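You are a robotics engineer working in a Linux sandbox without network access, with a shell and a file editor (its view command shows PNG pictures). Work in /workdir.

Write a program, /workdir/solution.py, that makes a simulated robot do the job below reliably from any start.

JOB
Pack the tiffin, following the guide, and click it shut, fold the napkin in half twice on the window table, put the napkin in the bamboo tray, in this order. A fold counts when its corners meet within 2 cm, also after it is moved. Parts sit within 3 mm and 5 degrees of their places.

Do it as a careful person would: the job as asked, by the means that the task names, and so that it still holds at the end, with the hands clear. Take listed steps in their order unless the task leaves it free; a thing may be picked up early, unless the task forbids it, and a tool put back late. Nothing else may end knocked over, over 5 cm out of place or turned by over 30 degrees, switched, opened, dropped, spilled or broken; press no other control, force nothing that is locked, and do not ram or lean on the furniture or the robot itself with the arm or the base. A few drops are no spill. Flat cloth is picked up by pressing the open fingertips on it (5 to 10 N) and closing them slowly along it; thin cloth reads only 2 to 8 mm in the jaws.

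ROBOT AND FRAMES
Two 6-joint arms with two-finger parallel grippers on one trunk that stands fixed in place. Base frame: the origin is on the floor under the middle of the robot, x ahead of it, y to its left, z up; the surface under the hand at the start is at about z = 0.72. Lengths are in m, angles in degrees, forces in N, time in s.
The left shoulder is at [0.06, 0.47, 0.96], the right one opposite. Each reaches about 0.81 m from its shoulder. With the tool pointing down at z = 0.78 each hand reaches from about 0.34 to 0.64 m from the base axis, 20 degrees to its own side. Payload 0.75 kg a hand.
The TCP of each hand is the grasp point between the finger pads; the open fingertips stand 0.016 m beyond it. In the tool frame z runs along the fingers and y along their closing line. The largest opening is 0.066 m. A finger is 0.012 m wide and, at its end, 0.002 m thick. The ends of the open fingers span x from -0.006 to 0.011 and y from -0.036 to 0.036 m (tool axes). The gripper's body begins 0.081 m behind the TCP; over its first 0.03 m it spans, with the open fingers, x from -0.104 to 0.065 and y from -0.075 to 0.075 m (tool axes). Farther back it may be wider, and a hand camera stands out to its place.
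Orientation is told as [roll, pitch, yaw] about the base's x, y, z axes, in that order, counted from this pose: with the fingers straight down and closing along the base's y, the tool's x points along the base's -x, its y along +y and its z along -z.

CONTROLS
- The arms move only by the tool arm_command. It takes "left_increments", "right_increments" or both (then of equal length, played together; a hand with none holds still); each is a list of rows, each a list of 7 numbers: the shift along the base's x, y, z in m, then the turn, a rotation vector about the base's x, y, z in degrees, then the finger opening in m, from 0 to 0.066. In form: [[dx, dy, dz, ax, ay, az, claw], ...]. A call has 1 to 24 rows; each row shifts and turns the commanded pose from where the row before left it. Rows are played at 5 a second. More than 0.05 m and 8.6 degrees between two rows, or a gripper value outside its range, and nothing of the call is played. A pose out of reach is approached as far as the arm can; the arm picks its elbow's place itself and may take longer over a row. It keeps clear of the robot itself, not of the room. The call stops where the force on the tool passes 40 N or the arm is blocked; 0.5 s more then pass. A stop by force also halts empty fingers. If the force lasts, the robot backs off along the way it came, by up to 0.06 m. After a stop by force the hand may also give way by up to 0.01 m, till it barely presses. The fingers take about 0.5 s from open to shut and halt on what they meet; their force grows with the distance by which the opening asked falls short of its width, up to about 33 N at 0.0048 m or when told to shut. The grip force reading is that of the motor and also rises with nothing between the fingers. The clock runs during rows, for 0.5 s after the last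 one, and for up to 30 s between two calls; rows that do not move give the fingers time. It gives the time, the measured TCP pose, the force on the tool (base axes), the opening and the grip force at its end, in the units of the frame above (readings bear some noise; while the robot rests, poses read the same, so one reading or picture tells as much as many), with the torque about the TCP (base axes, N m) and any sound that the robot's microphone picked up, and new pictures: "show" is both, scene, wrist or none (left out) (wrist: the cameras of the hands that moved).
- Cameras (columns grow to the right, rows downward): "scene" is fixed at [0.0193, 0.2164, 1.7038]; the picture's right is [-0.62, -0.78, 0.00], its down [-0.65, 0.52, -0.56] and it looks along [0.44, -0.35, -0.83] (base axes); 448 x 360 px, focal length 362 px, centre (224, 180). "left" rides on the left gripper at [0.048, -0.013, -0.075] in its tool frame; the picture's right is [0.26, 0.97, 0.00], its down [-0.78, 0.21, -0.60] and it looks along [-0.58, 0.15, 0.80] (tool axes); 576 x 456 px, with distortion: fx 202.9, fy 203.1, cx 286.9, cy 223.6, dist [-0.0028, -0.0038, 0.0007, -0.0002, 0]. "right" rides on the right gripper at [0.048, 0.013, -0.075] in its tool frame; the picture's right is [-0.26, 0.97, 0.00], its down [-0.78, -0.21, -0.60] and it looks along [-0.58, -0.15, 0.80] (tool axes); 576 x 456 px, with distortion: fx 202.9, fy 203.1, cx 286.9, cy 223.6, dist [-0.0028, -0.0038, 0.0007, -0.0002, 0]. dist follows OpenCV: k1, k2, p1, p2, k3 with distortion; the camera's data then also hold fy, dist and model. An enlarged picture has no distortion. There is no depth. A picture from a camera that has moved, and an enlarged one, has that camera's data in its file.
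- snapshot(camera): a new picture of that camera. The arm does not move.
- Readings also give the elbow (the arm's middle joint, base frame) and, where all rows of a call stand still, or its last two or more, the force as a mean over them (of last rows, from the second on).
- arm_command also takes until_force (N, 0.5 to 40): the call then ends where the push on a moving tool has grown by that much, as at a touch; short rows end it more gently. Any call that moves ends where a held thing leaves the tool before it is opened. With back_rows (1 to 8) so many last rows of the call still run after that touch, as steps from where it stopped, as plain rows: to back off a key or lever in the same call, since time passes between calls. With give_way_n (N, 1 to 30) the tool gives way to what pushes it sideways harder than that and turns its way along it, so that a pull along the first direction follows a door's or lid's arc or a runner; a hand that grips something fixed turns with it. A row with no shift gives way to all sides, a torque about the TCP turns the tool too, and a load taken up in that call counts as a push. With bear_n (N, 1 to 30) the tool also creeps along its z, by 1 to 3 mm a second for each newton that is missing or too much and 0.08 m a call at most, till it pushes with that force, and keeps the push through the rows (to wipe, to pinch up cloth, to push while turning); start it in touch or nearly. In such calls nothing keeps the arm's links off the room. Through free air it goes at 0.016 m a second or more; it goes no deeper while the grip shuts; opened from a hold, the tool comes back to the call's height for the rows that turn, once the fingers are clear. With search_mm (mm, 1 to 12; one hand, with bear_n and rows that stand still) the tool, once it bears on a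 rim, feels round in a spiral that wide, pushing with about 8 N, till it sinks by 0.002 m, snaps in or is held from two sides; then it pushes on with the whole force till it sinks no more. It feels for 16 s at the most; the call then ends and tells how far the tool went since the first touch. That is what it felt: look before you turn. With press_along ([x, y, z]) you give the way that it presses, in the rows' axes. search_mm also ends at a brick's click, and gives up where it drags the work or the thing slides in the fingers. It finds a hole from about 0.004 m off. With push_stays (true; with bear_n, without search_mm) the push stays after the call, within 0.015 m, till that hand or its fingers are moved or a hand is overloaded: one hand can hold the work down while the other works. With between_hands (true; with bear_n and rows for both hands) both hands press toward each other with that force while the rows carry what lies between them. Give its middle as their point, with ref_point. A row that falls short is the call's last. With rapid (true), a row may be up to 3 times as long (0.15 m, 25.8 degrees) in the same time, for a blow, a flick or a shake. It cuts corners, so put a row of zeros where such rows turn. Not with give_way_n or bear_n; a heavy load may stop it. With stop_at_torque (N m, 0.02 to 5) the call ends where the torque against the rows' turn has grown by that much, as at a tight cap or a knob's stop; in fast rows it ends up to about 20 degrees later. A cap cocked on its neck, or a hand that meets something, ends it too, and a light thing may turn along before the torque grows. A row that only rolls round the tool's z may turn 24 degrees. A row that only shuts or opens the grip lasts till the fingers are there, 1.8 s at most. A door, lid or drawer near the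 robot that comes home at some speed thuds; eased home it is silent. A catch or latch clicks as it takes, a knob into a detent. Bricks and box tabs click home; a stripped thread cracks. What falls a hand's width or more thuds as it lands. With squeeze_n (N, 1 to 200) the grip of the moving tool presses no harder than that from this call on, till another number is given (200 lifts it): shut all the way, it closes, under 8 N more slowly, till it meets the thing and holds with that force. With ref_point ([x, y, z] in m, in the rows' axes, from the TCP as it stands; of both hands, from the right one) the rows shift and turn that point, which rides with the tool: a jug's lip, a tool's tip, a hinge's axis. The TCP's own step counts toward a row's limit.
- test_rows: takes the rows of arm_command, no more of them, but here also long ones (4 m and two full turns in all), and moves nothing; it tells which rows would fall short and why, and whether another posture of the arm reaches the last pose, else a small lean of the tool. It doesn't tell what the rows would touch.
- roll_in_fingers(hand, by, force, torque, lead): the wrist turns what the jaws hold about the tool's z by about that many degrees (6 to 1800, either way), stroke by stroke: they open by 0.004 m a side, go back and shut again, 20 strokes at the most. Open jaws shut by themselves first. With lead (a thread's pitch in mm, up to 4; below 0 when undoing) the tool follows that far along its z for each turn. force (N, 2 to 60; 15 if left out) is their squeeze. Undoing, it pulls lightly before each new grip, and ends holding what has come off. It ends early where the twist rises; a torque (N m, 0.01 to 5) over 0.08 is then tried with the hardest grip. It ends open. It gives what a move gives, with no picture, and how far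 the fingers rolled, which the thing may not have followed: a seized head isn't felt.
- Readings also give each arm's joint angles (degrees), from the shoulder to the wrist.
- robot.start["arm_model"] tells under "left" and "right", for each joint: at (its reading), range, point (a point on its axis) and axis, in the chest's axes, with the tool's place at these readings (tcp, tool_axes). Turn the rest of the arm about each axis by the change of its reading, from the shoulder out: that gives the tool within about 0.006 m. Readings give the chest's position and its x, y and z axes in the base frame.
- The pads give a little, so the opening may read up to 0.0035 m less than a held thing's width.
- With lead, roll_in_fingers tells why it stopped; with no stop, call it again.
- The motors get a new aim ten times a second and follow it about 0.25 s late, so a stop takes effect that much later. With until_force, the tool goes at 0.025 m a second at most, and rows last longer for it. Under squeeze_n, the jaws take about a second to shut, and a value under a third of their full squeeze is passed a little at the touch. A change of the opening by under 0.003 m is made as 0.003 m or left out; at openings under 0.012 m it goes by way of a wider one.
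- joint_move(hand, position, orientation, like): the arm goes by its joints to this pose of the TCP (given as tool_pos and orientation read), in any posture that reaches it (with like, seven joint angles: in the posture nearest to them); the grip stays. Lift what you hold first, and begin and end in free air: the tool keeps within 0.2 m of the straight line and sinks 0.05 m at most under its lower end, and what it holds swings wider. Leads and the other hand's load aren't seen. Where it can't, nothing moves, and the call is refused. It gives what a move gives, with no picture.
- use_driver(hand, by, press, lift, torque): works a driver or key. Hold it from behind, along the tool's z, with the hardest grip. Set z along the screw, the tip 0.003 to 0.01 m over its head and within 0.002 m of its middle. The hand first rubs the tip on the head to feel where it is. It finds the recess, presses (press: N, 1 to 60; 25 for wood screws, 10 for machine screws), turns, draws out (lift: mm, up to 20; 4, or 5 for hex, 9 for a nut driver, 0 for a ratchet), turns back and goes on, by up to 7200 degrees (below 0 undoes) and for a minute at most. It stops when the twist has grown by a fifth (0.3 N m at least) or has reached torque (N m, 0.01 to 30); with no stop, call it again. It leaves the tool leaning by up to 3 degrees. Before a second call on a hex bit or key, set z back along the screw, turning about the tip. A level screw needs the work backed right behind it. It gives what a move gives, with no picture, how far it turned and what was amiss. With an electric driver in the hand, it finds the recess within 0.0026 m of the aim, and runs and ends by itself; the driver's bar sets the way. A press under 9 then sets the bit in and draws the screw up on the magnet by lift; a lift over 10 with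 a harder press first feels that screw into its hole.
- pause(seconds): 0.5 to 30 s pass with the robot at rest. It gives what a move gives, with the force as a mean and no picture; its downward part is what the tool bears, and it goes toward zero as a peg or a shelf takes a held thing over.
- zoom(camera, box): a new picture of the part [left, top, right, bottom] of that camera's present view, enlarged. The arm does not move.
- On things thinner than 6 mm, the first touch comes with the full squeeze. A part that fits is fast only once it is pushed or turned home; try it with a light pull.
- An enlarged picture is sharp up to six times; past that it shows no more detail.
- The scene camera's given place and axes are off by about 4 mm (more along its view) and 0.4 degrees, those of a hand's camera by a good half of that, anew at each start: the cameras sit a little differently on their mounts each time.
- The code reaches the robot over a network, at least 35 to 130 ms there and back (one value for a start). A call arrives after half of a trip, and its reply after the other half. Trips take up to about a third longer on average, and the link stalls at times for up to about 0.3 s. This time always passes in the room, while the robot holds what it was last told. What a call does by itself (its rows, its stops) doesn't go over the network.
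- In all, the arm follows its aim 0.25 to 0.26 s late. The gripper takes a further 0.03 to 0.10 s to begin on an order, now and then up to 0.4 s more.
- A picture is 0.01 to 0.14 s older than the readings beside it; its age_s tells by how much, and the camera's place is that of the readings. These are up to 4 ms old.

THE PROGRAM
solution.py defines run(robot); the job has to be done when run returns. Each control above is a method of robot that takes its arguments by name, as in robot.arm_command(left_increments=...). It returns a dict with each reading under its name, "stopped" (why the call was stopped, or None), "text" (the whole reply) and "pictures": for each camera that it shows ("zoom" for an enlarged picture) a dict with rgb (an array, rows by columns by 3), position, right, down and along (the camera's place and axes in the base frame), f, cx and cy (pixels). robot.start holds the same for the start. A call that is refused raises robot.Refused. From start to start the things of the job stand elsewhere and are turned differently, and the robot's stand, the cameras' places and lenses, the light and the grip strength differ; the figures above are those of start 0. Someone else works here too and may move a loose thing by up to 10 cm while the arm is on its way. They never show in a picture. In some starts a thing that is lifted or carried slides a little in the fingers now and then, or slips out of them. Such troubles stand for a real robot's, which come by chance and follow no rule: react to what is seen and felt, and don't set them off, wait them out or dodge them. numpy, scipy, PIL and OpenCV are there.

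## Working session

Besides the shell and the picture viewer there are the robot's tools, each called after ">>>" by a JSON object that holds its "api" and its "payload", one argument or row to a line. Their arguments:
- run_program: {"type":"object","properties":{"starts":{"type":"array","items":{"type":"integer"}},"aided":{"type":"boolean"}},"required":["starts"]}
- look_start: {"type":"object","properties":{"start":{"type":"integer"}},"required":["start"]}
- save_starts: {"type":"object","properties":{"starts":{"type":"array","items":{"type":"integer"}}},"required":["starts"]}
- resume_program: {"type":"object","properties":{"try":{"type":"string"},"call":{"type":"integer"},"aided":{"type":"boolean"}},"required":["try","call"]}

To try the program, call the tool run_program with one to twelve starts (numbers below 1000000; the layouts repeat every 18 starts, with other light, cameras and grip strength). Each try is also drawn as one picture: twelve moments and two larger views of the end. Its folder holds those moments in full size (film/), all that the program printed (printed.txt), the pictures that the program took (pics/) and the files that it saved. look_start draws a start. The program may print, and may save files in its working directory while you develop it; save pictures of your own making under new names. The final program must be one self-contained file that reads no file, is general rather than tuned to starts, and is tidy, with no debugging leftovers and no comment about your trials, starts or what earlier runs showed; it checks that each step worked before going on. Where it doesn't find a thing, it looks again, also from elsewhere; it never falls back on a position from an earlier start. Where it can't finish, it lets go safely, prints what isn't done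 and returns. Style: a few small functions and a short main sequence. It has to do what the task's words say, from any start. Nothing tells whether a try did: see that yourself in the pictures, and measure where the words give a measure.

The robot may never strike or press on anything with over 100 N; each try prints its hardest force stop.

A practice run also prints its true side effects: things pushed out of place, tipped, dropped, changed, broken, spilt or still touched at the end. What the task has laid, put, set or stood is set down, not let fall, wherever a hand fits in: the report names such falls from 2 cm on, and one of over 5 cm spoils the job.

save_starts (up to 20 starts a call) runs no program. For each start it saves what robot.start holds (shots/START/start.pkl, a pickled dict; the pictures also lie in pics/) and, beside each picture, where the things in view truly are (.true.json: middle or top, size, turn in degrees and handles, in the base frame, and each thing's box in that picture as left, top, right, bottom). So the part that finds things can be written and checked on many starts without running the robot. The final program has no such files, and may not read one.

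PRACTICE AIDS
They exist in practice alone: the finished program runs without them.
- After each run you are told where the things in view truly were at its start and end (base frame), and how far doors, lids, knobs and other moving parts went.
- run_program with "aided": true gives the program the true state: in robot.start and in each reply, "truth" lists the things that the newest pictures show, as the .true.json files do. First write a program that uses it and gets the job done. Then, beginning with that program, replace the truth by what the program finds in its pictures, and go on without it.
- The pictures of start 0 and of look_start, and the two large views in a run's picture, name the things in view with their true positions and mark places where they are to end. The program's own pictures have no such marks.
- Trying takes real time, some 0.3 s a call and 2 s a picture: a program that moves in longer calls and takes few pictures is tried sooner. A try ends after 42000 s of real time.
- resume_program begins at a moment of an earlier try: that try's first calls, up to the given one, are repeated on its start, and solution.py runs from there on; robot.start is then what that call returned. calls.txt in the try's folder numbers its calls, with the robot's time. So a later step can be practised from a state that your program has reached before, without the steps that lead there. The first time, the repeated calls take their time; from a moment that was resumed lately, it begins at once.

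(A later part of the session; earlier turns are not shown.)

>>> {"api": "resume_program", "payload": {
  "try": "181_start220",
  "call": 644,
  "aided": true
}}

```text
start 220: the program ran to its end; ended at 833 s after 21 calls; force stops 0; side effects: tf napkin is still touched; picture: runs/182_start220/film.png
truly, at the start (base frame, m): yellow rice tin middle [0.528, -0.429, 0.752], turned -90.0 degrees; roti roll middle [0.309, -0.409, 0.739], turned 97.0 degrees; roti roll middle [0.431, -0.532, 0.739], turned -172.0 degrees; roti roll middle [0.412, -0.43, 0.739], turned 0.0 degrees; laddoo sweet middle [0.498, -0.219, 0.747], turned -90.0 degrees; laddoo sweet middle [0.498, -0.294, 0.747], turned -90.0 degrees; laddoo sweet middle [0.593, -0.217, 0.747], turned 163.0 degrees; laddoo sweet middle [0.593, -0.297, 0.747], turned -177.0 degrees; red tiffin tin middle [0.333, -0.567, 0.752], turned -90.0 degrees; green tiffin tin middle [0.419, -0.693, 0.755], turned -90.0 degrees; tiffin lid middle [0.518, -0.579, 0.744], turned -90.0 degrees; napkin middle [0.361, 0.124, 0.72], its own corners [[0.215, 0.247, 0.721], [0.236, -0.013, 0.721], [0.498, 0.005, 0.721], [0.477, 0.264, 0.722]], 100% lying open; window table top [0.605, -0.45, 0.72], turned -90.0 degrees; tray top [0.364, -0.257, 0.733], turned -90.0 degrees; bamboo tray middle [0.364, -0.257, 0.739], turned -90.0 degrees; blue board middle [0.433, -0.455, 0.724], turned -90.0 degrees
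truly, at the end (base frame, m): yellow rice tin middle [0.534, -0.427, 0.752], turned -90.0 degrees; red tiffin tin middle [0.534, -0.427, 0.792], turned -87.0 degrees; green tiffin tin middle [0.534, -0.427, 0.835], turned -90.0 degrees; tiffin lid middle [0.534, -0.427, 0.871], turned -90.0 degrees; napkin middle [0.347, 0.249, 0.728], its own corners [[0.412, 0.287, 0.742], [0.384, 0.291, 0.755], [0.407, 0.292, 0.754], [0.412, 0.289, 0.747]], 24% lying open; window table top [0.605, -0.45, 0.72], turned -90.0 degrees; tray top [0.364, -0.257, 0.733], turned -90.0 degrees; bamboo tray middle [0.364, -0.257, 0.739], turned -90.0 degrees; blue board middle [0.433, -0.455, 0.724], turned -90.0 degrees
miss -3 corner [-1, 26, 0] [[-5,13,-1],[-33,20,-14],[-10,23,-11],[-5,18,-4]]
0 [-33, 49, 1] 60 [[-5,13,-1],[-33,20,-14],[-10,23,-11],[-5,18,-4]]
1 [-28, 50, -1] 60 [[-5,13,-1],[-33,20,-14],[-10,23,-11],[-5,18,-4]]
2 [-27, -1, -1] 60 [[-5,13,-1],[-33,20,-14],[-10,23,-11],[-5,18,-4]]
3 [-24, 3, 1] 12 [[-5,13,1],[-33,24,-2],[-10,25,-3],[-5,19,0]]
4 [-24, 4, 2] 2 [[-4,14,4],[-32,24,4],[-9,25,3],[-5,19,5]]
face 2.5 M30 6 [-25, -16, 9] 2 [[-3,-15,22],[-32,-11,35],[-9,-10,34],[-3,-13,27]]
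```

```bash
cd /workdir; grep snapshot runs/181_start220/calls.txt | tail -22 | awk '{printf "%s:%s ",$1,$2}'; python3 - <<'EOF'
import cv2,numpy as np,glob
f='runs/181_start220/'
ims=[cv2.resize(cv2.imread(f+'pics/%s.png'%n)[0:300,90:470],(500,396)) for n in ['542_left','543_right','559_left','545_left','546_right','561_left']]
cv2.imwrite('a.png',np.vstack([np.hstack(ims[:3]),np.hstack(ims[3:])]))
EOF
```

```text
477:566.1 479:569.6 483:577.4 484:577.6 496:590.4 497:590.5 499:595.6 500:595.7 512:622.3 514:626.1 516:629.6 518:630.9 539:662.1 581:723.5 603:749.7 606:751.6 608:753.0 626:777.5 628:781.1 645:807.7 672:871.8 685:895.4 
```

View /workdir/a.png

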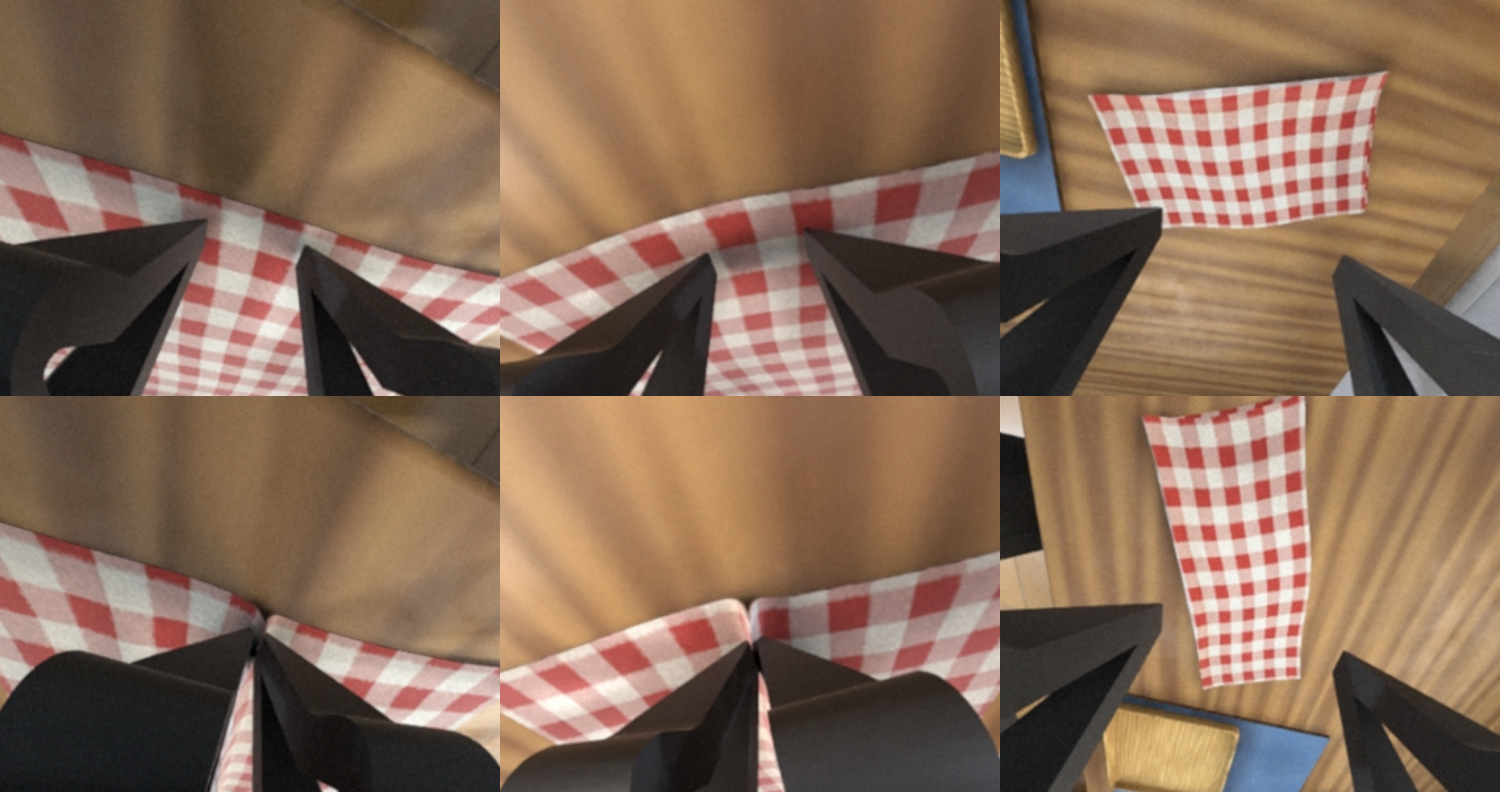

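```bash
cd /workdir && cat >> mkstate.py <<'EOF'
_,V4=off.final_views(folder,slice(6,8),'left',L); near=board[0]-TABLE_EDGE; box=Cloth(V4,np.array([near+.2,.1,TABLE_Z]),.33).box(0); print(box.middle,box.sides,np.degrees(box.angle))
pickle.dump(tuple(box),open(folder+'/box.pkl','wb'))
EOF
./build.sh; OMP_NUM_THREADS=1 python3 mkstate.py 181_start220
cat > t78.py <<'EOF'
def run(robot):
    F=open('/workdir/from.txt').read().strip(); d=resumed(robot,F); L,R=d.L,d.R; box=Box(*pickle.load(open('/workdir/runs/%s/box.pkl'%F,'rb'))); inner=DEBUG; ims=[]
    B=np.array([heading(FIRST_WAY),heading(FIRST_WAY+np.pi/2),UP])
    def log(tag):
        mid=(L.tip+R.tip)/2; z=d.scene(at(mid,(mid[2]+.72)/2)+P(.02,0,0),.13)['pictures']['zoom']['rgb']
        col=[z]+[d.look(A).rgb[0:340,75:500] for A in (L,R)]
        ims.append(np.vstack([cv2.resize(np.uint8(i[...,::-1].clip(0,255)),(300,240)) for i in col])); cv2.imwrite('m.png',np.hstack(ims))
        c=corners(d); print(tag,'h',mm(mid[2]-.72),str([mm(B@(mine(d,u)-at(mid,.72))) for u in c[[1,2,0,3]]]).replace(' ',''),mm([L.width,R.width],1))
    def dbg(tag,*a):
        if tag in('lifted','hang','down','left'): log(tag)
    c0=carry
    def cr(holds,ahead,places,step=.02):
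        if step==.02: return c0(holds,ahead,places,step)
        c0(holds,ahead,places[:2],step); log('mid'); return c0(holds,ahead,places[2:],step)
    globals().update(DEBUG=dbg,carry=cr)
    drape(line_ends(L,R,box),box.angle+np.pi,FIRST_END,FIRST_WAY)
EOF
cat t_common.py t_h.py t_tif.py t78.py > t.py; ./build.sh t.py
```

```text
[ 0.437 -0.457  0.01 ] [[-0.4  0.1 -0.3  1.7 -0.6  1.4]
 [-0.8 -0.1  0.5  0.6 -0.2  2.2]]
[0.366 0.125 0.72 ] [0.252 0.255] 4.389584303693524
```

>>> {"api": "resume_program", "payload": {
  "try": "181_start220",
  "call": 500,
  "aided": true
}}

```text
start 220: the program ran to its end; ended at 616 s after 26 calls; force stops 0; side effects: none; picture: runs/183_start220/film.png
truly, at the start (base frame, m): yellow rice tin middle [0.528, -0.429, 0.752], turned -90.0 degrees; roti roll middle [0.309, -0.409, 0.739], turned 97.0 degrees; roti roll middle [0.431, -0.532, 0.739], turned -172.0 degrees; roti roll middle [0.412, -0.43, 0.739], turned 0.0 degrees; laddoo sweet middle [0.498, -0.219, 0.747], turned -90.0 degrees; laddoo sweet middle [0.498, -0.294, 0.747], turned -90.0 degrees; laddoo sweet middle [0.593, -0.217, 0.747], turned 163.0 degrees; laddoo sweet middle [0.593, -0.297, 0.747], turned -177.0 degrees; red tiffin tin middle [0.333, -0.567, 0.752], turned -90.0 degrees; green tiffin tin middle [0.419, -0.693, 0.755], turned -90.0 degrees; tiffin lid middle [0.518, -0.579, 0.744], turned -90.0 degrees; napkin middle [0.361, 0.124, 0.72], its own corners [[0.215, 0.247, 0.721], [0.236, -0.013, 0.721], [0.498, 0.005, 0.721], [0.477, 0.264, 0.722]], 100% lying open; window table top [0.605, -0.45, 0.72], turned -90.0 degrees; tray top [0.364, -0.257, 0.733], turned -90.0 degrees; bamboo tray middle [0.364,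 -0.257, 0.739], turned -90.0 degrees; blue board middle [0.433, -0.455, 0.724], turned -90.0 degrees
truly, at the end (base frame, m): yellow rice tin middle [0.534, -0.427, 0.752], turned -90.0 degrees; red tiffin tin middle [0.534, -0.427, 0.792], turned -87.0 degrees; green tiffin tin middle [0.534, -0.427, 0.835], turned -90.0 degrees; tiffin lid middle [0.534, -0.427, 0.871], turned -90.0 degrees; napkin middle [0.414, 0.03, 0.722], its own corners [[0.426, 0.175, 0.722], [0.512, -0.07, 0.721], [0.516, -0.07, 0.722], [0.431, 0.176, 0.722]], 53% lying open; window table top [0.605, -0.45, 0.72], turned -90.0 degrees; tray top [0.364, -0.257, 0.733], turned -90.0 degrees; bamboo tray middle [0.364, -0.257, 0.739], turned -90.0 degrees; blue board middle [0.433, -0.455, 0.724], turned -90.0 degrees
lifted h 30 [[145,99,1],[-59,154,1],[73,-151,1],[-124,-96,2]] [1.9, 1.5]
hang h 141 [[4,133,23],[-4,133,27],[6,-127,23],[-8,-126,28]] [1.9, 1.5]
mid h 98 [[-41,130,1],[-43,132,1],[-34,-129,1],[-40,-128,1]] [1.9, 1.5]
down h 15 [[-103,133,1],[-107,135,2],[-102,-127,2],[-107,-125,2]] [1.9, 1.5]
left h 91 [[-138,134,1],[-142,135,2],[-139,-126,2],[-144,-125,2]] [19.8, 19.5]
```

```bash
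cd /workdir && cat >> mkstate.py <<'EOF'
k=int(sys.argv[2]) if sys.argv[2:] else 11
_,V4=off.final_views(folder,slice(k,k+2),'left',L); box=Cloth(V4,FIRST_END-.06*heading(FIRST_WAY),.33).box(FIRST_WAY); print(box.middle,box.sides,np.degrees(box.angle))
pickle.dump(tuple(box),open(folder+'/box2.pkl','wb'))
EOF
./build.sh; OMP_NUM_THREADS=1 python3 mkstate.py 181_start220 | tail -1
cat > t79.py <<'EOF'
def run(robot):
    F=open('/workdir/from.txt').read().strip(); d=resumed(robot,F); L,R=d.L,d.R; box=Box(*pickle.load(open('/workdir/runs/%s/box2.pkl'%F,'rb'))); ims=[]; d.look(L)
    def log(tag):
        z=d.scene(at(corners(d).mean(0),.73),.14)['pictures']['zoom']['rgb']; im=cv2.resize(np.uint8(z[...,::-1].clip(0,255)),(375,300)); cv2.putText(im,tag,(3,14),0,.5,(255,0,0),2); ims.append(im); n=(len(ims)+3)//4
        cv2.imwrite('m.png',np.vstack([np.hstack((ims+[ims[0]*0]*4)[4*i:4*i+4]) for i in range(n)]))
        d.look(L); c=corners(d); a=unit(at(c[2]-c[3],0)); B=np.array([a,np.cross(UP,a),UP]); print(tag,str([mm(B@(c[1]-c[2])),mm(B@(c[0]-c[3]))]).replace(' ',''),end=' ')
    def dbg(tag,*a):
        if tag in('see','slid','face','back','raised','far','folded'): log(tag)
        if tag=='level' and R in a[0]: log('Ron')
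    globals().update(DEBUG=dbg); log('F1')
    second_fold(L,R,box,d.board[0]-TABLE_EDGE)
EOF
cat t_common.py t_h.py t_tif.py t79.py > t.py; ./build.sh t.py
```

```text
[0.417 0.034 0.72 ] [0.134 0.261] -159.8175646522751
```

>>> {"api": "resume_program", "payload": {
  "try": "181_start220",
  "call": 514,
  "aided": true
}}

```text
start 220: the program ran to its end; ended at 776 s after 136 calls; force stops 0; side effects: none; picture: runs/184_start220/film.png
truly, at the start (base frame, m): yellow rice tin middle [0.528, -0.429, 0.752], turned -90.0 degrees; roti roll middle [0.309, -0.409, 0.739], turned 97.0 degrees; roti roll middle [0.431, -0.532, 0.739], turned -172.0 degrees; roti roll middle [0.412, -0.43, 0.739], turned 0.0 degrees; laddoo sweet middle [0.498, -0.219, 0.747], turned -90.0 degrees; laddoo sweet middle [0.498, -0.294, 0.747], turned -90.0 degrees; laddoo sweet middle [0.593, -0.217, 0.747], turned 163.0 degrees; laddoo sweet middle [0.593, -0.297, 0.747], turned -177.0 degrees; red tiffin tin middle [0.333, -0.567, 0.752], turned -90.0 degrees; green tiffin tin middle [0.419, -0.693, 0.755], turned -90.0 degrees; tiffin lid middle [0.518, -0.579, 0.744], turned -90.0 degrees; napkin middle [0.361, 0.124, 0.72], its own corners [[0.215, 0.247, 0.721], [0.236, -0.013, 0.721], [0.498, 0.005, 0.721], [0.477, 0.264, 0.722]], 100% lying open; window table top [0.605, -0.45, 0.72], turned -90.0 degrees; tray top [0.364, -0.257, 0.733], turned -90.0 degrees; bamboo tray middle [0.364, -0.257, 0.739], turned -90.0 degrees; blue board middle [0.433, -0.455, 0.724], turned -90.0 degrees
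truly, at the end (base frame, m): yellow rice tin middle [0.534, -0.427, 0.752], turned -90.0 degrees; red tiffin tin middle [0.534, -0.427, 0.792], turned -87.0 degrees; green tiffin tin middle [0.534, -0.427, 0.835], turned -90.0 degrees; tiffin lid middle [0.534, -0.427, 0.871], turned -90.0 degrees; napkin middle [0.368, 0.155, 0.725], its own corners [[0.45, 0.141, 0.723], [0.447, 0.154, 0.721], [0.453, 0.151, 0.721], [0.455, 0.142, 0.722]], 26% lying open; window table top [0.605, -0.45, 0.72], turned -90.0 degrees; tray top [0.364, -0.257, 0.733], turned -90.0 degrees; bamboo tray middle [0.364, -0.257, 0.739], turned -90.0 degrees
F1 [[-1,-3,-1],[-3,-5,0]] see [[-1,-3,-1],[-2,-6,0]] slid [[-2,-3,-1],[0,-6,-9]] face [[-2,-3,-1],[-1,-6,0]] Ron [[-1,-3,-1],[-1,-5,2]] back [[-6,-3,0],[-1,-5,3]] Ron [[-5,-2,0],[0,-4,4]] raised [[-5,-2,0],[0,-4,3]] far [[-6,-2,0],[-1,-5,3]] far [[-5,-3,0],[2,-5,3]] far [[-5,-2,0],[0,-5,2]] folded [[4,5,0],[0,5,1]]
```

```bash
cd /workdir; ./build.sh; OMP_NUM_THREADS=1 python3 - <<'EOF'
import sys; sys.argv=['x','181_start220']; exec(open('mkstate.py').read())
_,V4=off.final_views(folder,slice(19,21),'left',L); print([v.tag for v in V4]); box=Cloth(V4,np.array([.37,.15,.72]),.33).box(BEARINGS[2]); print(box.middle,box.sides,np.degrees(box.angle),box.middle - box.sides / 2 @ box.axes)
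pickle.dump(tuple(box),open(folder+'/box3.pkl','wb'))
_,V5=off.final_views(folder,slice(16,19),'left',L)
ims=[cv2.resize(np.uint8(v.rgb[40:260,130:410].clip(0,255)),(500,396),interpolation=cv2.INTER_CUBIC) for v in V5]+[cv2.resize(ortho(v,box.middle,.11),(500,396)) for v in V4]
cv2.imwrite('a.png',np.vstack([np.hstack(ims[:3]),np.hstack(ims[3:]+[ims[0]*0])])[...,::-1])
EOF
cat > t80.py <<'EOF'
def run(robot):
    F=open('/workdir/from.txt').read().strip(); d=resumed(robot,F); L,R=d.L,d.R; box=Box(*pickle.load(open('/workdir/runs/%s/box3.pkl'%F,'rb'))); d.look(L)
    def log(tag):
        d.look(L); c=corners(d); print(tag,str(mm(c-c[2])).replace(' ',''),end=' ')
    def dbg(tag,*a):
        if tag in('see','slid'): log(tag)
    globals().update(DEBUG=dbg); log('F2')
    overhang(L,box,d.board[0]-TABLE_EDGE,STUB+.007)
EOF
cat t_common.py t_h.py t_tif.py t80.py > t.py; ./build.sh t.py
```

```text
[ 0.437 -0.457  0.01 ] [[-0.4  0.1 -0.3  1.7 -0.6  1.4]
 [-0.8 -0.1  0.5  0.6 -0.2  2.2]]
[0.366 0.125 0.72 ] [0.252 0.255] 4.389584303693524
[0.417 0.034 0.72 ] [0.134 0.261] -159.8175646522751
['677_left', '680_left']
[0.364 0.146 0.72 ] [0.13  0.134] 130.1800142981183 [0.457 0.14  0.72 ]
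```

>>> {"api": "resume_program", "payload": {
  "try": "181_start220",
  "call": 628,
  "aided": true
}}

```text
start 220: the program ran to its end; ended at 812 s after 26 calls; force stops 0; side effects: none; picture: runs/185_start220/film.png
truly, at the start (base frame, m): yellow rice tin middle [0.528, -0.429, 0.752], turned -90.0 degrees; roti roll middle [0.309, -0.409, 0.739], turned 97.0 degrees; roti roll middle [0.431, -0.532, 0.739], turned -172.0 degrees; roti roll middle [0.412, -0.43, 0.739], turned 0.0 degrees; laddoo sweet middle [0.498, -0.219, 0.747], turned -90.0 degrees; laddoo sweet middle [0.498, -0.294, 0.747], turned -90.0 degrees; laddoo sweet middle [0.593, -0.217, 0.747], turned 163.0 degrees; laddoo sweet middle [0.593, -0.297, 0.747], turned -177.0 degrees; red tiffin tin middle [0.333, -0.567, 0.752], turned -90.0 degrees; green tiffin tin middle [0.419, -0.693, 0.755], turned -90.0 degrees; tiffin lid middle [0.518, -0.579, 0.744], turned -90.0 degrees; napkin middle [0.361, 0.124, 0.72], its own corners [[0.215, 0.247, 0.721], [0.236, -0.013, 0.721], [0.498, 0.005, 0.721], [0.477, 0.264, 0.722]], 100% lying open; window table top [0.605, -0.45, 0.72], turned -90.0 degrees; tray top [0.364, -0.257, 0.733], turned -90.0 degrees; bamboo tray middle [0.364, -0.257, 0.739], turned -90.0 degrees; blue board middle [0.433, -0.455, 0.724], turned -90.0 degrees
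truly, at the end (base frame, m): yellow rice tin middle [0.534, -0.427, 0.752], turned -90.0 degrees; red tiffin tin middle [0.534, -0.427, 0.792], turned -87.0 degrees; green tiffin tin middle [0.534, -0.427, 0.835], turned -90.0 degrees; tiffin lid middle [0.534, -0.427, 0.871], turned -90.0 degrees; napkin middle [0.352, 0.26, 0.724], its own corners [[0.415, 0.316, 0.719], [0.387, 0.321, 0.705], [0.41, 0.325, 0.709], [0.415, 0.321, 0.715]], 26% lying open; window table top [0.605, -0.45, 0.72], turned -90.0 degrees; tray top [0.364, -0.257, 0.733], turned -90.0 degrees; bamboo tray middle [0.364, -0.257, 0.739], turned -90.0 degrees; blue board middle [0.433, -0.455, 0.724], turned -90.0 degrees
F2 [[-7,-10,2],[-14,18,0],[0,0,0],[-3,-7,1]] see [[-6,-11,1],[-14,18,0],[0,0,0],[-2,-7,1]] slid [[5,-9,10],[-23,-4,-4],[0,0,0],[5,-4,6]]
```

View /workdir/a.png

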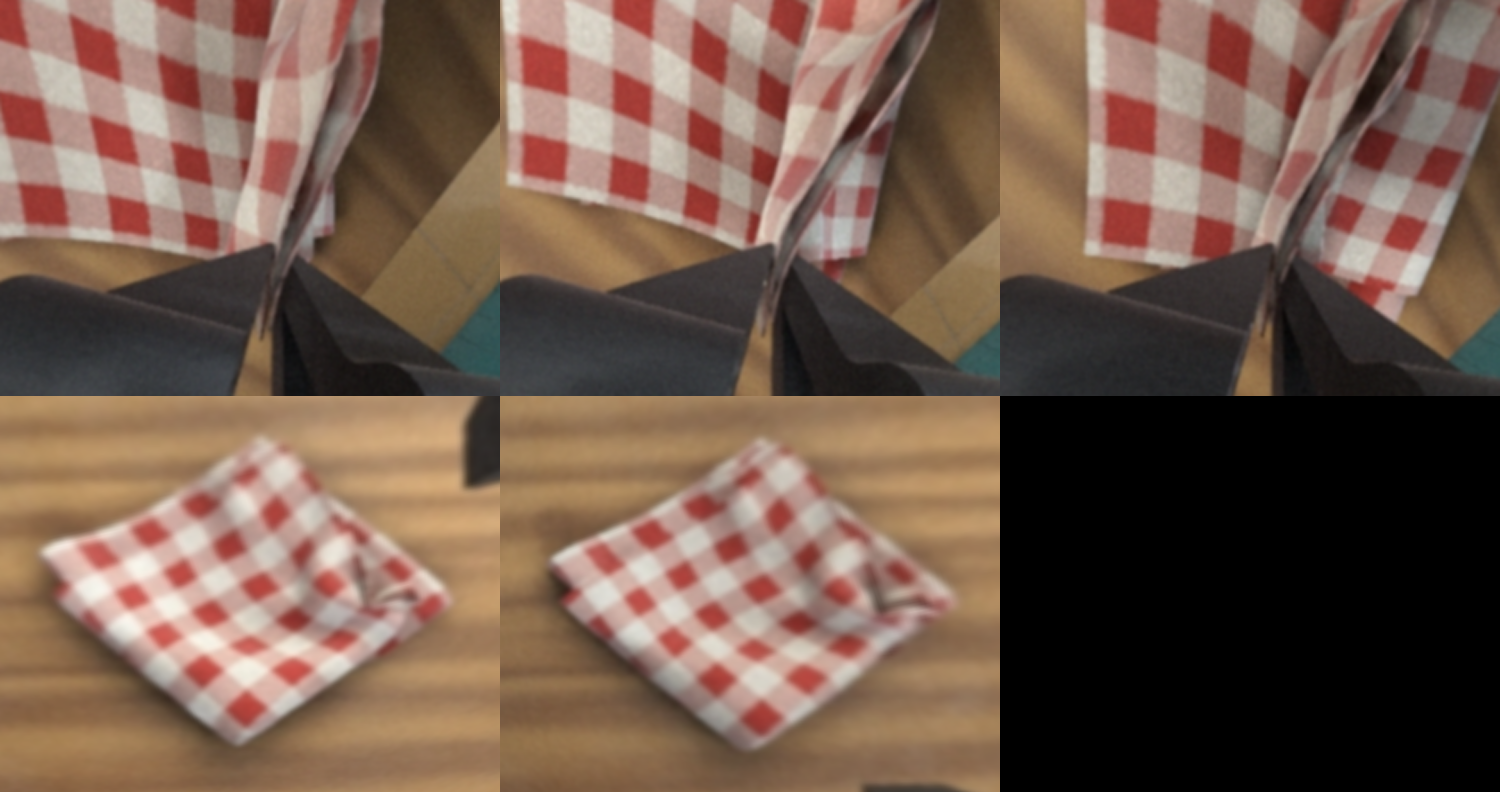

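```bash
cd /workdir; cat > t81.py <<'EOF'
def run(robot):
    F=open('/workdir/from.txt').read().strip(); d=resumed(robot,F); L,R=d.L,d.R; ims=[]; d.look(L)
    def log(tag):
        z=d.scene(at(corners(d).mean(0),.73),.13)['pictures']['zoom']['rgb']; im=cv2.resize(np.uint8(z[...,::-1].clip(0,255)),(500,400)); cv2.putText(im,tag,(3,14),0,.5,(255,0,0),2); ims.append(im); n=(len(ims)+2)//3
        cv2.imwrite('m.png',np.vstack([np.hstack((ims+[ims[0]*0]*3)[3*i:3*i+3]) for i in range(n)]))
        d.look(L); c=corners(d); a=unit(at(c[2]-c[3],0)); B=np.array([a,np.cross(UP,a),UP]); print(tag,str([mm(B@(c[1]-c[2])),mm(B@(c[0]-c[3]))]).replace(' ',''),mm(np.linalg.norm(c[2]-c[3])),end=' ')
    def dbg(tag,*a):
        if tag in('raised','far'): log(tag)
        if tag=='far': raise Trouble()
    globals().update(DEBUG=dbg); log('back')
    way, corner = SECOND_WAY, beside(L.tip, SECOND_WAY, -STUB, -INSET)
    rots = [hand_pose(way + np.pi / 2, side, way + np.pi / 2) for side in APART]
    with suppress(Trouble): pinch_hem(R, rots[1], beside(corner, way, 0, INSET + SPAN), way); lay_over(L, R, way)
EOF
cat t_common.py t_h.py t_tif.py t81.py > t.py; ./build.sh t.py
```

```text
(no output)
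```

>>> {"api": "resume_program", "payload": {
  "try": "181_start220",
  "call": 580,
  "aided": true
}}

```text
start 220: the program ran to its end; ended at 751 s after 32 calls; force stops 0; side effects: tf napkin is still touched; picture: runs/186_start220/film.png
truly, at the start (base frame, m): yellow rice tin middle [0.528, -0.429, 0.752], turned -90.0 degrees; roti roll middle [0.309, -0.409, 0.739], turned 97.0 degrees; roti roll middle [0.431, -0.532, 0.739], turned -172.0 degrees; roti roll middle [0.412, -0.43, 0.739], turned 0.0 degrees; laddoo sweet middle [0.498, -0.219, 0.747], turned -90.0 degrees; laddoo sweet middle [0.498, -0.294, 0.747], turned -90.0 degrees; laddoo sweet middle [0.593, -0.217, 0.747], turned 163.0 degrees; laddoo sweet middle [0.593, -0.297, 0.747], turned -177.0 degrees; red tiffin tin middle [0.333, -0.567, 0.752], turned -90.0 degrees; green tiffin tin middle [0.419, -0.693, 0.755], turned -90.0 degrees; tiffin lid middle [0.518, -0.579, 0.744], turned -90.0 degrees; napkin middle [0.361, 0.124, 0.72], its own corners [[0.215, 0.247, 0.721], [0.236, -0.013, 0.721], [0.498, 0.005, 0.721], [0.477, 0.264, 0.722]], 100% lying open; window table top [0.605, -0.45, 0.72], turned -90.0 degrees; tray top [0.364, -0.257, 0.733], turned -90.0 degrees; bamboo tray middle [0.364, -0.257, 0.739], turned -90.0 degrees; blue board middle [0.433, -0.455, 0.724], turned -90.0 degrees
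truly, at the end (base frame, m): yellow rice tin middle [0.534, -0.427, 0.752], turned -90.0 degrees; red tiffin tin middle [0.534, -0.427, 0.792], turned -87.0 degrees; green tiffin tin middle [0.534, -0.427, 0.835], turned -90.0 degrees; tiffin lid middle [0.534, -0.427, 0.871], turned -90.0 degrees; napkin middle [0.35, 0.18, 0.738], its own corners [[0.392, 0.221, 0.801], [0.444, 0.15, 0.721], [0.456, 0.13, 0.721], [0.399, 0.226, 0.796]], 34% lying open; window table top [0.605, -0.45, 0.72], turned -90.0 degrees; tray top [0.364, -0.257, 0.733], turned -90.0 degrees
back [[-27,-2,0],[0,-4,7]] 226 raised [[-25,-1,0],[0,-5,7]] 224 far [[-23,0,0],[1,-9,5]] 134
```

```bash
cd /workdir && python3 - <<'EOF'
import cv2,numpy as np
a=cv2.imread('runs/186_start220/m.png')[:,:1000]; b=cv2.imread('runs/184_start220/m.png')[300:600,0:750]
cv2.imwrite('a.png',np.vstack([a,cv2.resize(b,(1000,400))]))
EOF
sed -n 539,581p runs/181_start220/calls.txt | awk '{printf "%s:%s ",$1,$2}'
```

```text
539:662.1 540:667.5 541:669.8 542:671.0 543:671.8 544:673.8 545:674.6 546:676.4 547:677.2 548:678.0 549:681.2 550:684.9 551:686.4 552:687.4 553:688.2 554:689.0 555:689.9 556:690.8 557:691.5 558:692.3 559:694.7 560:695.9 561:697.1 562:698.3 563:700.3 564:702.1 565:703.9 566:705.6 567:707.5 568:708.2 569:709.0 570:709.8 571:710.7 572:711.4 573:712.2 574:713.1 575:713.9 576:714.7 577:715.5 578:716.7 579:718.2 580:723.4 581:723.5 
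```

View /workdir/a.png

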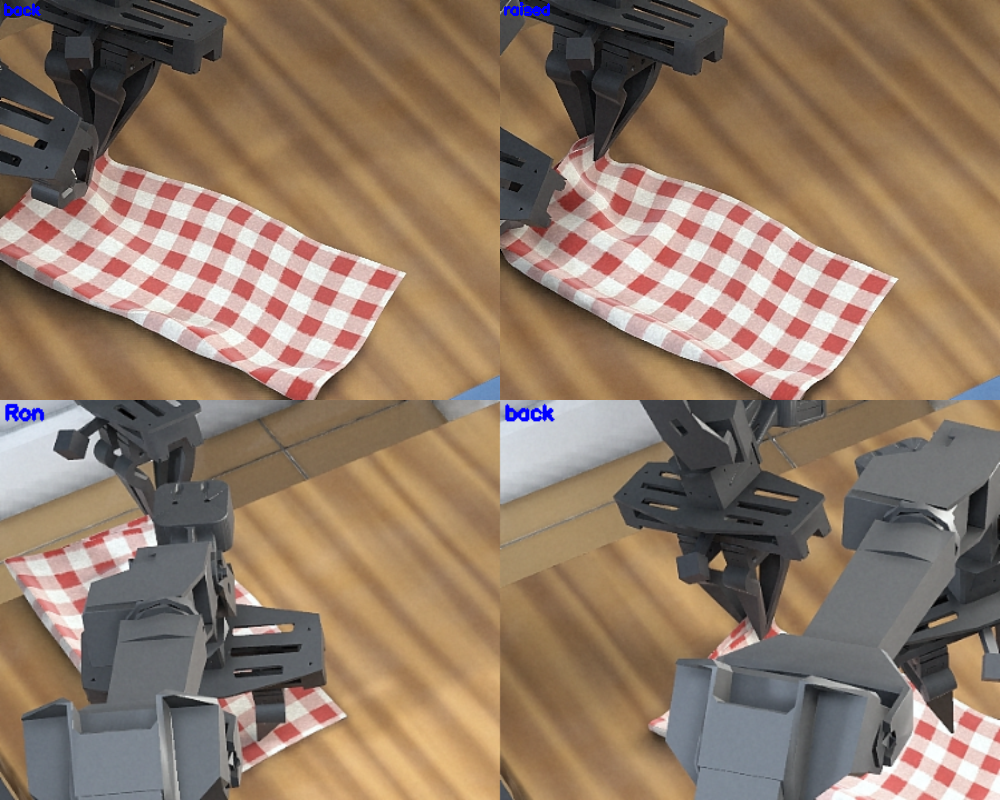

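```bash
cd /workdir; python3 - <<'EOF'
import glob,re,numpy as np
for f in sorted(glob.glob('runs/1[5-7]*/printed.txt')):
    s=open(f).read(); a=re.search(r'F1 (\S+)',s); b=re.search(r'back (\[\S+)',s); c=re.search(r'F2 \S+ MAX (\d+)',s); t=re.search(r'TRAY \S+ MAX (\d+)',s)
    if a and b and int(f[5:8])>=157:
        A,B=eval(a[1]),eval(b[1]); print('%s:%s>%s/%s/%s'%(f[5:-12].replace('_start','.'),A[1],B[1],c and c[1],t and t[1]),end=' ')
EOF
echo; grep -h -A1 "F1 " runs/172_start7[5-7]/printed.txt | cut -c1-200
```

```text
157.30:[-1, 3]>[0, 4]/14/13 157.31:[-3, 7]>[1, 8]/17/19 157.32:[-1, 3]>[0, 2]/20/15 157.36:[-2, 2]>[-2, 3]/22/18 157.39:[-1, 4]>[1, 4]/8/11 157.41:[-2, 0]>[-2, 1]/4/5 157.44:[-1, 3]>[1, 3]/11/10 160.37:[10, 5]>[12, 0]/61/199 160.40:[-2, 5]>[1, 5]/10/8 160.42:[-2, 2]>[-2, 3]/14/20 160.43:[-1, 9]>[3, 10]/11/10 160.45:[-5, 0]>[-4, 2]/25/21 160.46:[-2, 3]>[-1, 3]/11/12 160.51:[-2, 4]>[0, 4]/8/9 160.52:[-5, 7]>[-3, 7]/13/12 162.53:[-1, 0]>[-1, 1]/9/9 162.54:[-2, 1]>[-2, 2]/14/13 162.55:[2, 2]>[2, 1]/12/16 162.56:[-2, 5]>[-1, 5]/12/15 162.57:[-1, 1]>[0, 1]/8/7 162.58:[-1, 3]>[0, 2]/None/209 162.59:[-3, 3]>[-1, 4]/15/17 162.60:[-2, 3]>[-1, 4]/30/30 162.61:[11, -25]>[-2, -28]/None/None 162.62:[-1, 7]>[3, 5]/26/24 163.48:[0, 2]>[0, 2]/14/14 163.49:[1, 3]>[2, 2]/12/28 163.50:[-1, 4]>[1, 3]/24/13 163.58:[9, 4]>[10, 0]/18/16 163.60:[-2, 3]>[1, 3]/12/11 163.61:[-2, 3]>[-1, 3]/11/10 163.62:[-1, 1]>[0, 2]/11/5 163.63:[-1, 3]>[0, 2]/8/10 163.64:[-3, 0]>[0, 0]/12/16 163.65:[-1, 6]>[2, 5]/21/13 171.66:[-1, 1]>[-1, 3]/12/12 171.67:[-2, 2]>[0, 2]/9/5 171.68:[2, 2]>[2, 1]/8/13 171.69:[-2, 7]>[0, 7]/12/None 171.70:[-6, 19]>[0, 20]/24/27 171.71:[-4, 1]>[-2, 2]/16/18 171.72:[-2, 4]>[0, 4]/7/9 171.73:[-5, 2]>[-3, 3]/13/15 171.74:[-1, 4]>[2, 5]/6/4 171.81:[-4, 3]>[-3, 4]/13/14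 172.69:[-2, 3]>[-2, 3]/6/6 172.70:[-2, 2]>[0, 1]/6/12 172.75:[-3, 1]>[-1, 2]/11/10 172.76:[0, 2]>[0, 2]/8/13 172.77:[2, 10]>[6, 8]/24/None 172.78:[-2, 2]>[-1, 2]/17/16 172.79:[-2, 2]>[-1, 3]/6/20 172.80:[-1, 1]>[0, 2]/7/9 172.82:[0, 2]>[1, 2]/12/15 172.83:[-2, -2]>[0, 0]/9/12 
  F1 [[-1,-5],[-3,1]]
box [132,260] table 299 0.0 13 slid [-11,5] face 2.0 [19,22] back [[-4,-2],[-1,2]] end -1 w2.6 far [463,142] -57 d110 far [463,142] -57 d79 far [462,142] -57 d48 moved [5,-14] b13 set [[-27,9,17],[-26
--
  F1 [[1,0],[0,2]]
box [133,260] table 300 0.5 18 slid [-9,6] face 2.1 [17,17] back [[-1,-1],[0,2]] end 6 w7.3 far [467,153] -57 d106 far [475,134] -69 d99 far [475,133] -69 d49 moved [6,-7] b7 set [[-25,0,26],[-23,-3,2
--
  F1 [[3,15],[2,10]]
box [126,262] table 301 0.5 9 slid [-9,5] face 1.6 [18,16] back [[8,12],[6,8]] end 2 w9.0 far [454,141] -59 d106 far [457,135] -65 d87 far [458,134] -65 d50 moved [2,-7] b13 set [[-20,0,28],[-22,14,22
```

```bash
cd /workdir && python3 - <<'EOF'
import glob,re,numpy as np
X=[]
for f in sorted(glob.glob('runs/1[5-7]*/printed.txt')):
    s=open(f).read(); a=re.search(r'F1 (\S+)',s); b=re.search(r'back (\[\S+)',s); t=re.search(r'TRAY (\S+) MAX (\d+)',s)
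    if a and b and int(f[5:8])>=157:
        A,B=np.array(eval(a[1])),np.array(eval(b[1])); X.append((B-A).ravel())
        if t and int(f[5:8])>=171: print(f[5:-12],t[1],t[2])
X=np.array(X); print(len(X)); [print(np.sort(X[:,i]).tolist()) for i in (0,2)]
EOF
grep -n "own_corners" -r shots/4/pics/*scene.true.json | head -1 | cut -c1-100; diff <(sed -n '/^def draw_back/,/^def pinch_edge/p' runs/172_start75/solution.py) <(sed -n '/^def draw_back/,/^def pinch_edge/p' src/70_napkin.py); sed -n 1,100p runs/184_start220/calls.txt | head -0; awk '$1>=540 && $1<=610{printf "%s:%s%s ",$1,$2,($4=="arm_command"?"":"S")}' runs/184_start220/calls.txt
```

```text
171_start66 [[-7,4,1],[0,-5,2]] 12
171_start67 [[-4,0,3],[1,2,2]] 5
171_start68 [[1,-6,2],[7,-10,2]] 13
171_start70 [[-18,13,0],[-4,11,1]] 27
171_start71 [[-10,12,1],[-2,5,2]] 18
171_start72 [[-8,3,1],[-4,-2,2]] 9
171_start73 [[2,-5,2],[5,-13,2]] 15
171_start74 [[0,-1,4],[3,0,2]] 4
171_start81 [[-6,-1,2],[0,-13,2]] 14
172_start69 [[-2,1,2],[2,-2,2]] 6
172_start70 [[-11,2,2],[-3,-2,2]] 12
172_start75 [[-8,5,2],[-4,2,2]] 10
172_start76 [[-11,2,2],[-8,1,2]] 13
172_start78 [[-16,2,2],[-3,-7,2]] 16
172_start79 [[0,7,3],[5,4,3]] 20
172_start80 [[-8,2,2],[-4,-2,2]] 9
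172_start82 [[-7,0,10],[2,0,8]] 15
172_start83 [[-11,3,2],[-6,-4,3]] 12
55
[-5, -4, -4, -4, -4, -4, -4, -4, -3, -3, -3, -3, -3, -3, -3, -3, -3, -3, -3, -3, -3, -3, -2, -2, -2, -2, -2, -2, -2, -2, -2, -2, -2, -2, -2, -2, -2, -1, -1, -1, -1, -1, -1, -1, -1, -1, 0, 0, 0, 1, 1, 5, 8, 12, 24]
[-13, 0, 0, 0, 0, 0, 0, 0, 0, 0, 0, 0, 1, 1, 1, 1, 1, 1, 1, 1, 1, 1, 1, 1, 1, 1, 1, 1, 1, 1, 2, 2, 2, 2, 2, 2, 2, 2, 2, 2, 2, 2, 2, 2, 2, 3, 3, 3, 3, 3, 4, 4, 4, 4, 6]
1:{"time_s": 0.0, "things": [{"name": "yellow rice tin", "centre": [0.528, -0.429, 0.752], "size": [
540:654.8 541:655.5 542:656.4 543:657.2 544:658.5 545:662.5 546:662.6S 547:662.8S 548:662.9S 549:668.3 550:670.5 551:671.7 552:672.5 553:674.5 554:675.4 555:677.4 556:678.4 557:679.2 558:679.3S 559:679.4S 560:682.6 561:686.4 562:688.0 563:688.8 564:689.6 565:690.4 566:691.2 567:692.0 568:694.4 569:695.6 570:696.8 571:698.0 572:699.2 573:700.4 574:700.5S 575:700.6S 576:702.5 577:704.3 578:706.2 579:708.0 580:709.9 581:710.7 582:711.5 583:712.2 584:713.1 585:713.9 586:714.7 587:715.5 588:716.2 589:717.0 590:717.9 591:719.1 592:719.2S 593:719.3S 594:720.7 595:725.9 596:726.0S 597:727.2 598:728.0 599:728.9 600:729.6 601:730.4 602:731.2 603:732.0 604:732.8 605:735.2 606:736.4 607:737.6 608:738.8 609:740.0 610:740.1S 
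```

```bash
cd /workdir && cp src/70_napkin.py old/70_napkin_S.py && python3 - <<'EOF'
s=open('src/70_napkin.py').read()
s=s.replace("beside(corner, way, 0.23, 0.075)","beside(corner, way, *TOW)").replace("beside(goal, SECOND_WAY, 0.23, 0.075)","beside(goal, SECOND_WAY, *TOW)")
s=s.replace("DESCENT = (","TOW = (0.23, 0.1)                              # where the far end is pressed: near the crease, which ties the layers together\nDESCENT = (")
open('src/70_napkin.py','w').write(s)
s=open('t79.py').read()
s=s.replace("if tag in('see','slid','face','back','raised','far','folded'): log(tag)","if tag in('back','raised','folded'): log(tag)").replace("if tag=='level' and R in a[0]: log('Ron')","if tag=='level' and R in a[0] and len(ims)<2: log('Ron')")
s+="    c=corners(d); print('MAX',mm(max(np.linalg.norm(u-q) for u in c for q in c)),TOW)\n"
open('t79.py','w').write(s)
EOF
echo "[dict(TOW=(.23,.1))]" > var.txt; cat t_common.py t_h.py t_tif.py t79.py > t.py; ./build.sh t.py
```

```text
(no output)
```

>>> {"api": "resume_program", "payload": {
  "try": "181_start220",
  "call": 514,
  "aided": true
}}

```text
start 220: the program ran to its end; ended at 774 s after 123 calls; force stops 0; side effects: none; picture: runs/187_start220/film.png
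truly, at the start (base frame, m): yellow rice tin middle [0.528, -0.429, 0.752], turned -90.0 degrees; roti roll middle [0.309, -0.409, 0.739], turned 97.0 degrees; roti roll middle [0.431, -0.532, 0.739], turned -172.0 degrees; roti roll middle [0.412, -0.43, 0.739], turned 0.0 degrees; laddoo sweet middle [0.498, -0.219, 0.747], turned -90.0 degrees; laddoo sweet middle [0.498, -0.294, 0.747], turned -90.0 degrees; laddoo sweet middle [0.593, -0.217, 0.747], turned 163.0 degrees; laddoo sweet middle [0.593, -0.297, 0.747], turned -177.0 degrees; red tiffin tin middle [0.333, -0.567, 0.752], turned -90.0 degrees; green tiffin tin middle [0.419, -0.693, 0.755], turned -90.0 degrees; tiffin lid middle [0.518, -0.579, 0.744], turned -90.0 degrees; napkin middle [0.361, 0.124, 0.72], its own corners [[0.215, 0.247, 0.721], [0.236, -0.013, 0.721], [0.498, 0.005, 0.721], [0.477, 0.264, 0.722]], 100% lying open; window table top [0.605, -0.45, 0.72], turned -90.0 degrees; tray top [0.364, -0.257, 0.733], turned -90.0 degrees; bamboo tray middle [0.364, -0.257, 0.739], turned -90.0 degrees; blue board middle [0.433, -0.455, 0.724], turned -90.0 degrees
truly, at the end (base frame, m): yellow rice tin middle [0.534, -0.427, 0.752], turned -90.0 degrees; red tiffin tin middle [0.534, -0.427, 0.792], turned -87.0 degrees; green tiffin tin middle [0.534, -0.427, 0.835], turned -90.0 degrees; tiffin lid middle [0.534, -0.427, 0.871], turned -90.0 degrees; napkin middle [0.401, 0.154, 0.725], its own corners [[0.489, 0.149, 0.723], [0.479, 0.151, 0.721], [0.485, 0.149, 0.722], [0.49, 0.146, 0.723]], 27% lying open; window table top [0.605, -0.45, 0.72], turned -90.0 degrees; tray top [0.364, -0.257, 0.733], turned -90.0 degrees; bamboo tray middle [0.364, -0.257, 0.739], turned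 -90.0 degrees
F1 [[-1,-3,-1],[-3,-5,0]] Ron [[-2,-3,-1],[-1,-3,2]] back [[-5,-3,0],[-1,-4,2]] raised [[-4,-3,0],[0,-3,2]] folded [[6,1,-1],[2,-2,0]] MAX 12 (0.23, 0.1)
```

View /workdir/runs/187_start220/m.png

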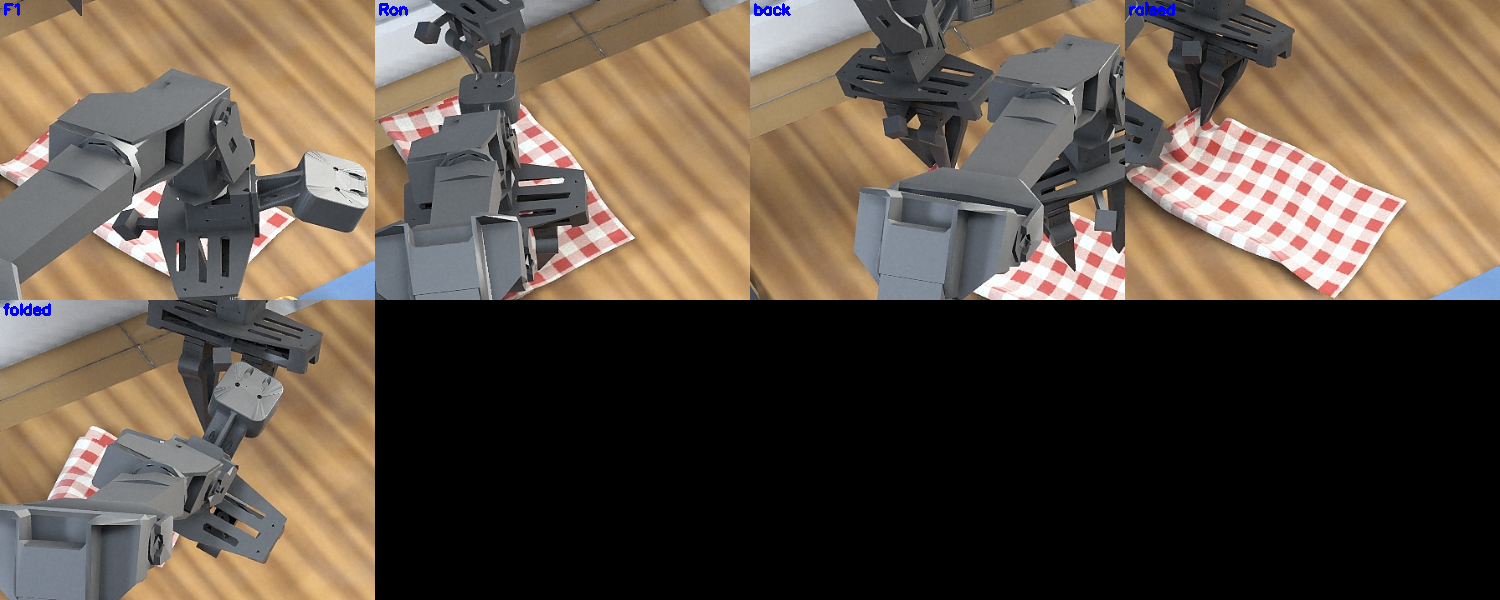

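```bash
cd /workdir && cp old/70_napkin_S.py src/70_napkin.py; cat > t82.py <<'EOF'
def run(robot):
    F=open('/workdir/from.txt').read().strip(); d=resumed(robot,F); L,R=d.L,d.R; ims=[]; left,right=L,R; R.opening=.04
    def log(tag):
        col=[d.look(A).rgb[0:400,40:540] for A in (L,R)]; ims.append(np.vstack([cv2.resize(np.uint8(i[...,::-1].clip(0,255)),(375,300)) for i in col])); cv2.imwrite('m.png',np.hstack(ims))
        c=corners(d); a=unit(at(c[2]-c[3],0)); B=np.array([a,np.cross(UP,a),UP]); print(tag,str([mm(B@(c[1]-c[2])),mm(B@(R.tip-mine(d,c[2])))]).replace(' ',''),mm(np.linalg.norm(c[2]-c[3])),'tilt %.3f'%R.rot[2,1],mm(R.tip[2],1),mm(gap(L.tip,R.tip)))
    log('on'); near=d.board[0]-TABLE_EDGE; goal=beside(np.array([max(near + 0.02, 0.295), 0.108, 0]), SECOND_WAY, 0, -NAPKIN / 2)
    ends = {right: (beside(goal, SECOND_WAY, 0.23, 0.075), hand_pose(np.pi / 2, 0.1, np.pi / 2)),
            left: (beside(goal, SECOND_WAY, STUB, INSET), hand_pose(SECOND_WAY + np.pi / 2, 0.25, SECOND_WAY))}
    starts = {arm: (arm.tip, arm.rot) for arm in ends}
    for share in (0.25, 0.5, 1):
      for share in ([.75,1] if share==1 else [share]):
        rows = {}
        for arm, (tip, rot) in starts.items():
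            pos, rot = tip_pose(tip + share * (ends[arm][0] - tip), turn(share * turn_between(rot, ends[arm][1])) @ rot)
            rows[arm] = [[*at(pos - arm.pos, 0) / 6, *np.degrees(turn_between(arm.rot, rot)) / 6, arm.opening]] * 6
        play(rows, **LIGHT_PRESS)
      log(share)
EOF
echo "[{}]" > var.txt; cat t_common.py t_h.py t_tif.py t82.py > t.py; ./build.sh t.py
```

```text
(no output)
```

>>> {"api": "resume_program", "payload": {
  "try": "181_start220",
  "call": 562,
  "aided": true
}}

```text
start 220: the program ran to its end; ended at 707 s after 13 calls; force stops 0; side effects: tf napkin is still touched; picture: runs/188_start220/film.png
truly, at the start (base frame, m): yellow rice tin middle [0.528, -0.429, 0.752], turned -90.0 degrees; roti roll middle [0.309, -0.409, 0.739], turned 97.0 degrees; roti roll middle [0.431, -0.532, 0.739], turned -172.0 degrees; roti roll middle [0.412, -0.43, 0.739], turned 0.0 degrees; laddoo sweet middle [0.498, -0.219, 0.747], turned -90.0 degrees; laddoo sweet middle [0.498, -0.294, 0.747], turned -90.0 degrees; laddoo sweet middle [0.593, -0.217, 0.747], turned 163.0 degrees; laddoo sweet middle [0.593, -0.297, 0.747], turned -177.0 degrees; red tiffin tin middle [0.333, -0.567, 0.752], turned -90.0 degrees; green tiffin tin middle [0.419, -0.693, 0.755], turned -90.0 degrees; tiffin lid middle [0.518, -0.579, 0.744], turned -90.0 degrees; napkin middle [0.361, 0.124, 0.72], its own corners [[0.215, 0.247, 0.721], [0.236, -0.013, 0.721], [0.498, 0.005, 0.721], [0.477, 0.264, 0.722]], 100% lying open; window table top [0.605, -0.45, 0.72], turned -90.0 degrees; tray top [0.364, -0.257, 0.733], turned -90.0 degrees; bamboo tray middle [0.364, -0.257, 0.739], turned -90.0 degrees; blue board middle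 [0.433, -0.455, 0.724], turned -90.0 degrees
truly, at the end (base frame, m): yellow rice tin middle [0.534, -0.427, 0.752], turned -90.0 degrees; red tiffin tin middle [0.534, -0.427, 0.792], turned -87.0 degrees; green tiffin tin middle [0.534, -0.427, 0.835], turned -90.0 degrees; tiffin lid middle [0.534, -0.427, 0.871], turned -90.0 degrees; napkin middle [0.418, 0.028, 0.724], its own corners [[0.41, 0.154, 0.747], [0.518, -0.028, 0.721], [0.535, -0.048, 0.721], [0.416, 0.156, 0.744]], 47% lying open; window table top [0.605, -0.45, 0.72], turned -90.0 degrees; tray top [0.364, -0.257, 0.733], turned -90.0 degrees; bamboo tray middle [0.364, -0.257, 0.739], turned -90.0 degrees; blue board middle [0.433, -0.455, 0.724], turned -90.0 degrees
on [[-1,-3,-1],[-35,-76,2]] 230 tilt -0.010 723.5 203
0.25 [[-1,-3,-1],[-31,-77,1]] 215 tilt -0.010 723.0 192
0.5 [[-15,-1,0],[-35,-75,2]] 230 tilt -0.028 723.1 203
1 [[-26,-5,0],[-21,-75,1]] 237 tilt 0.003 722.1 222
```

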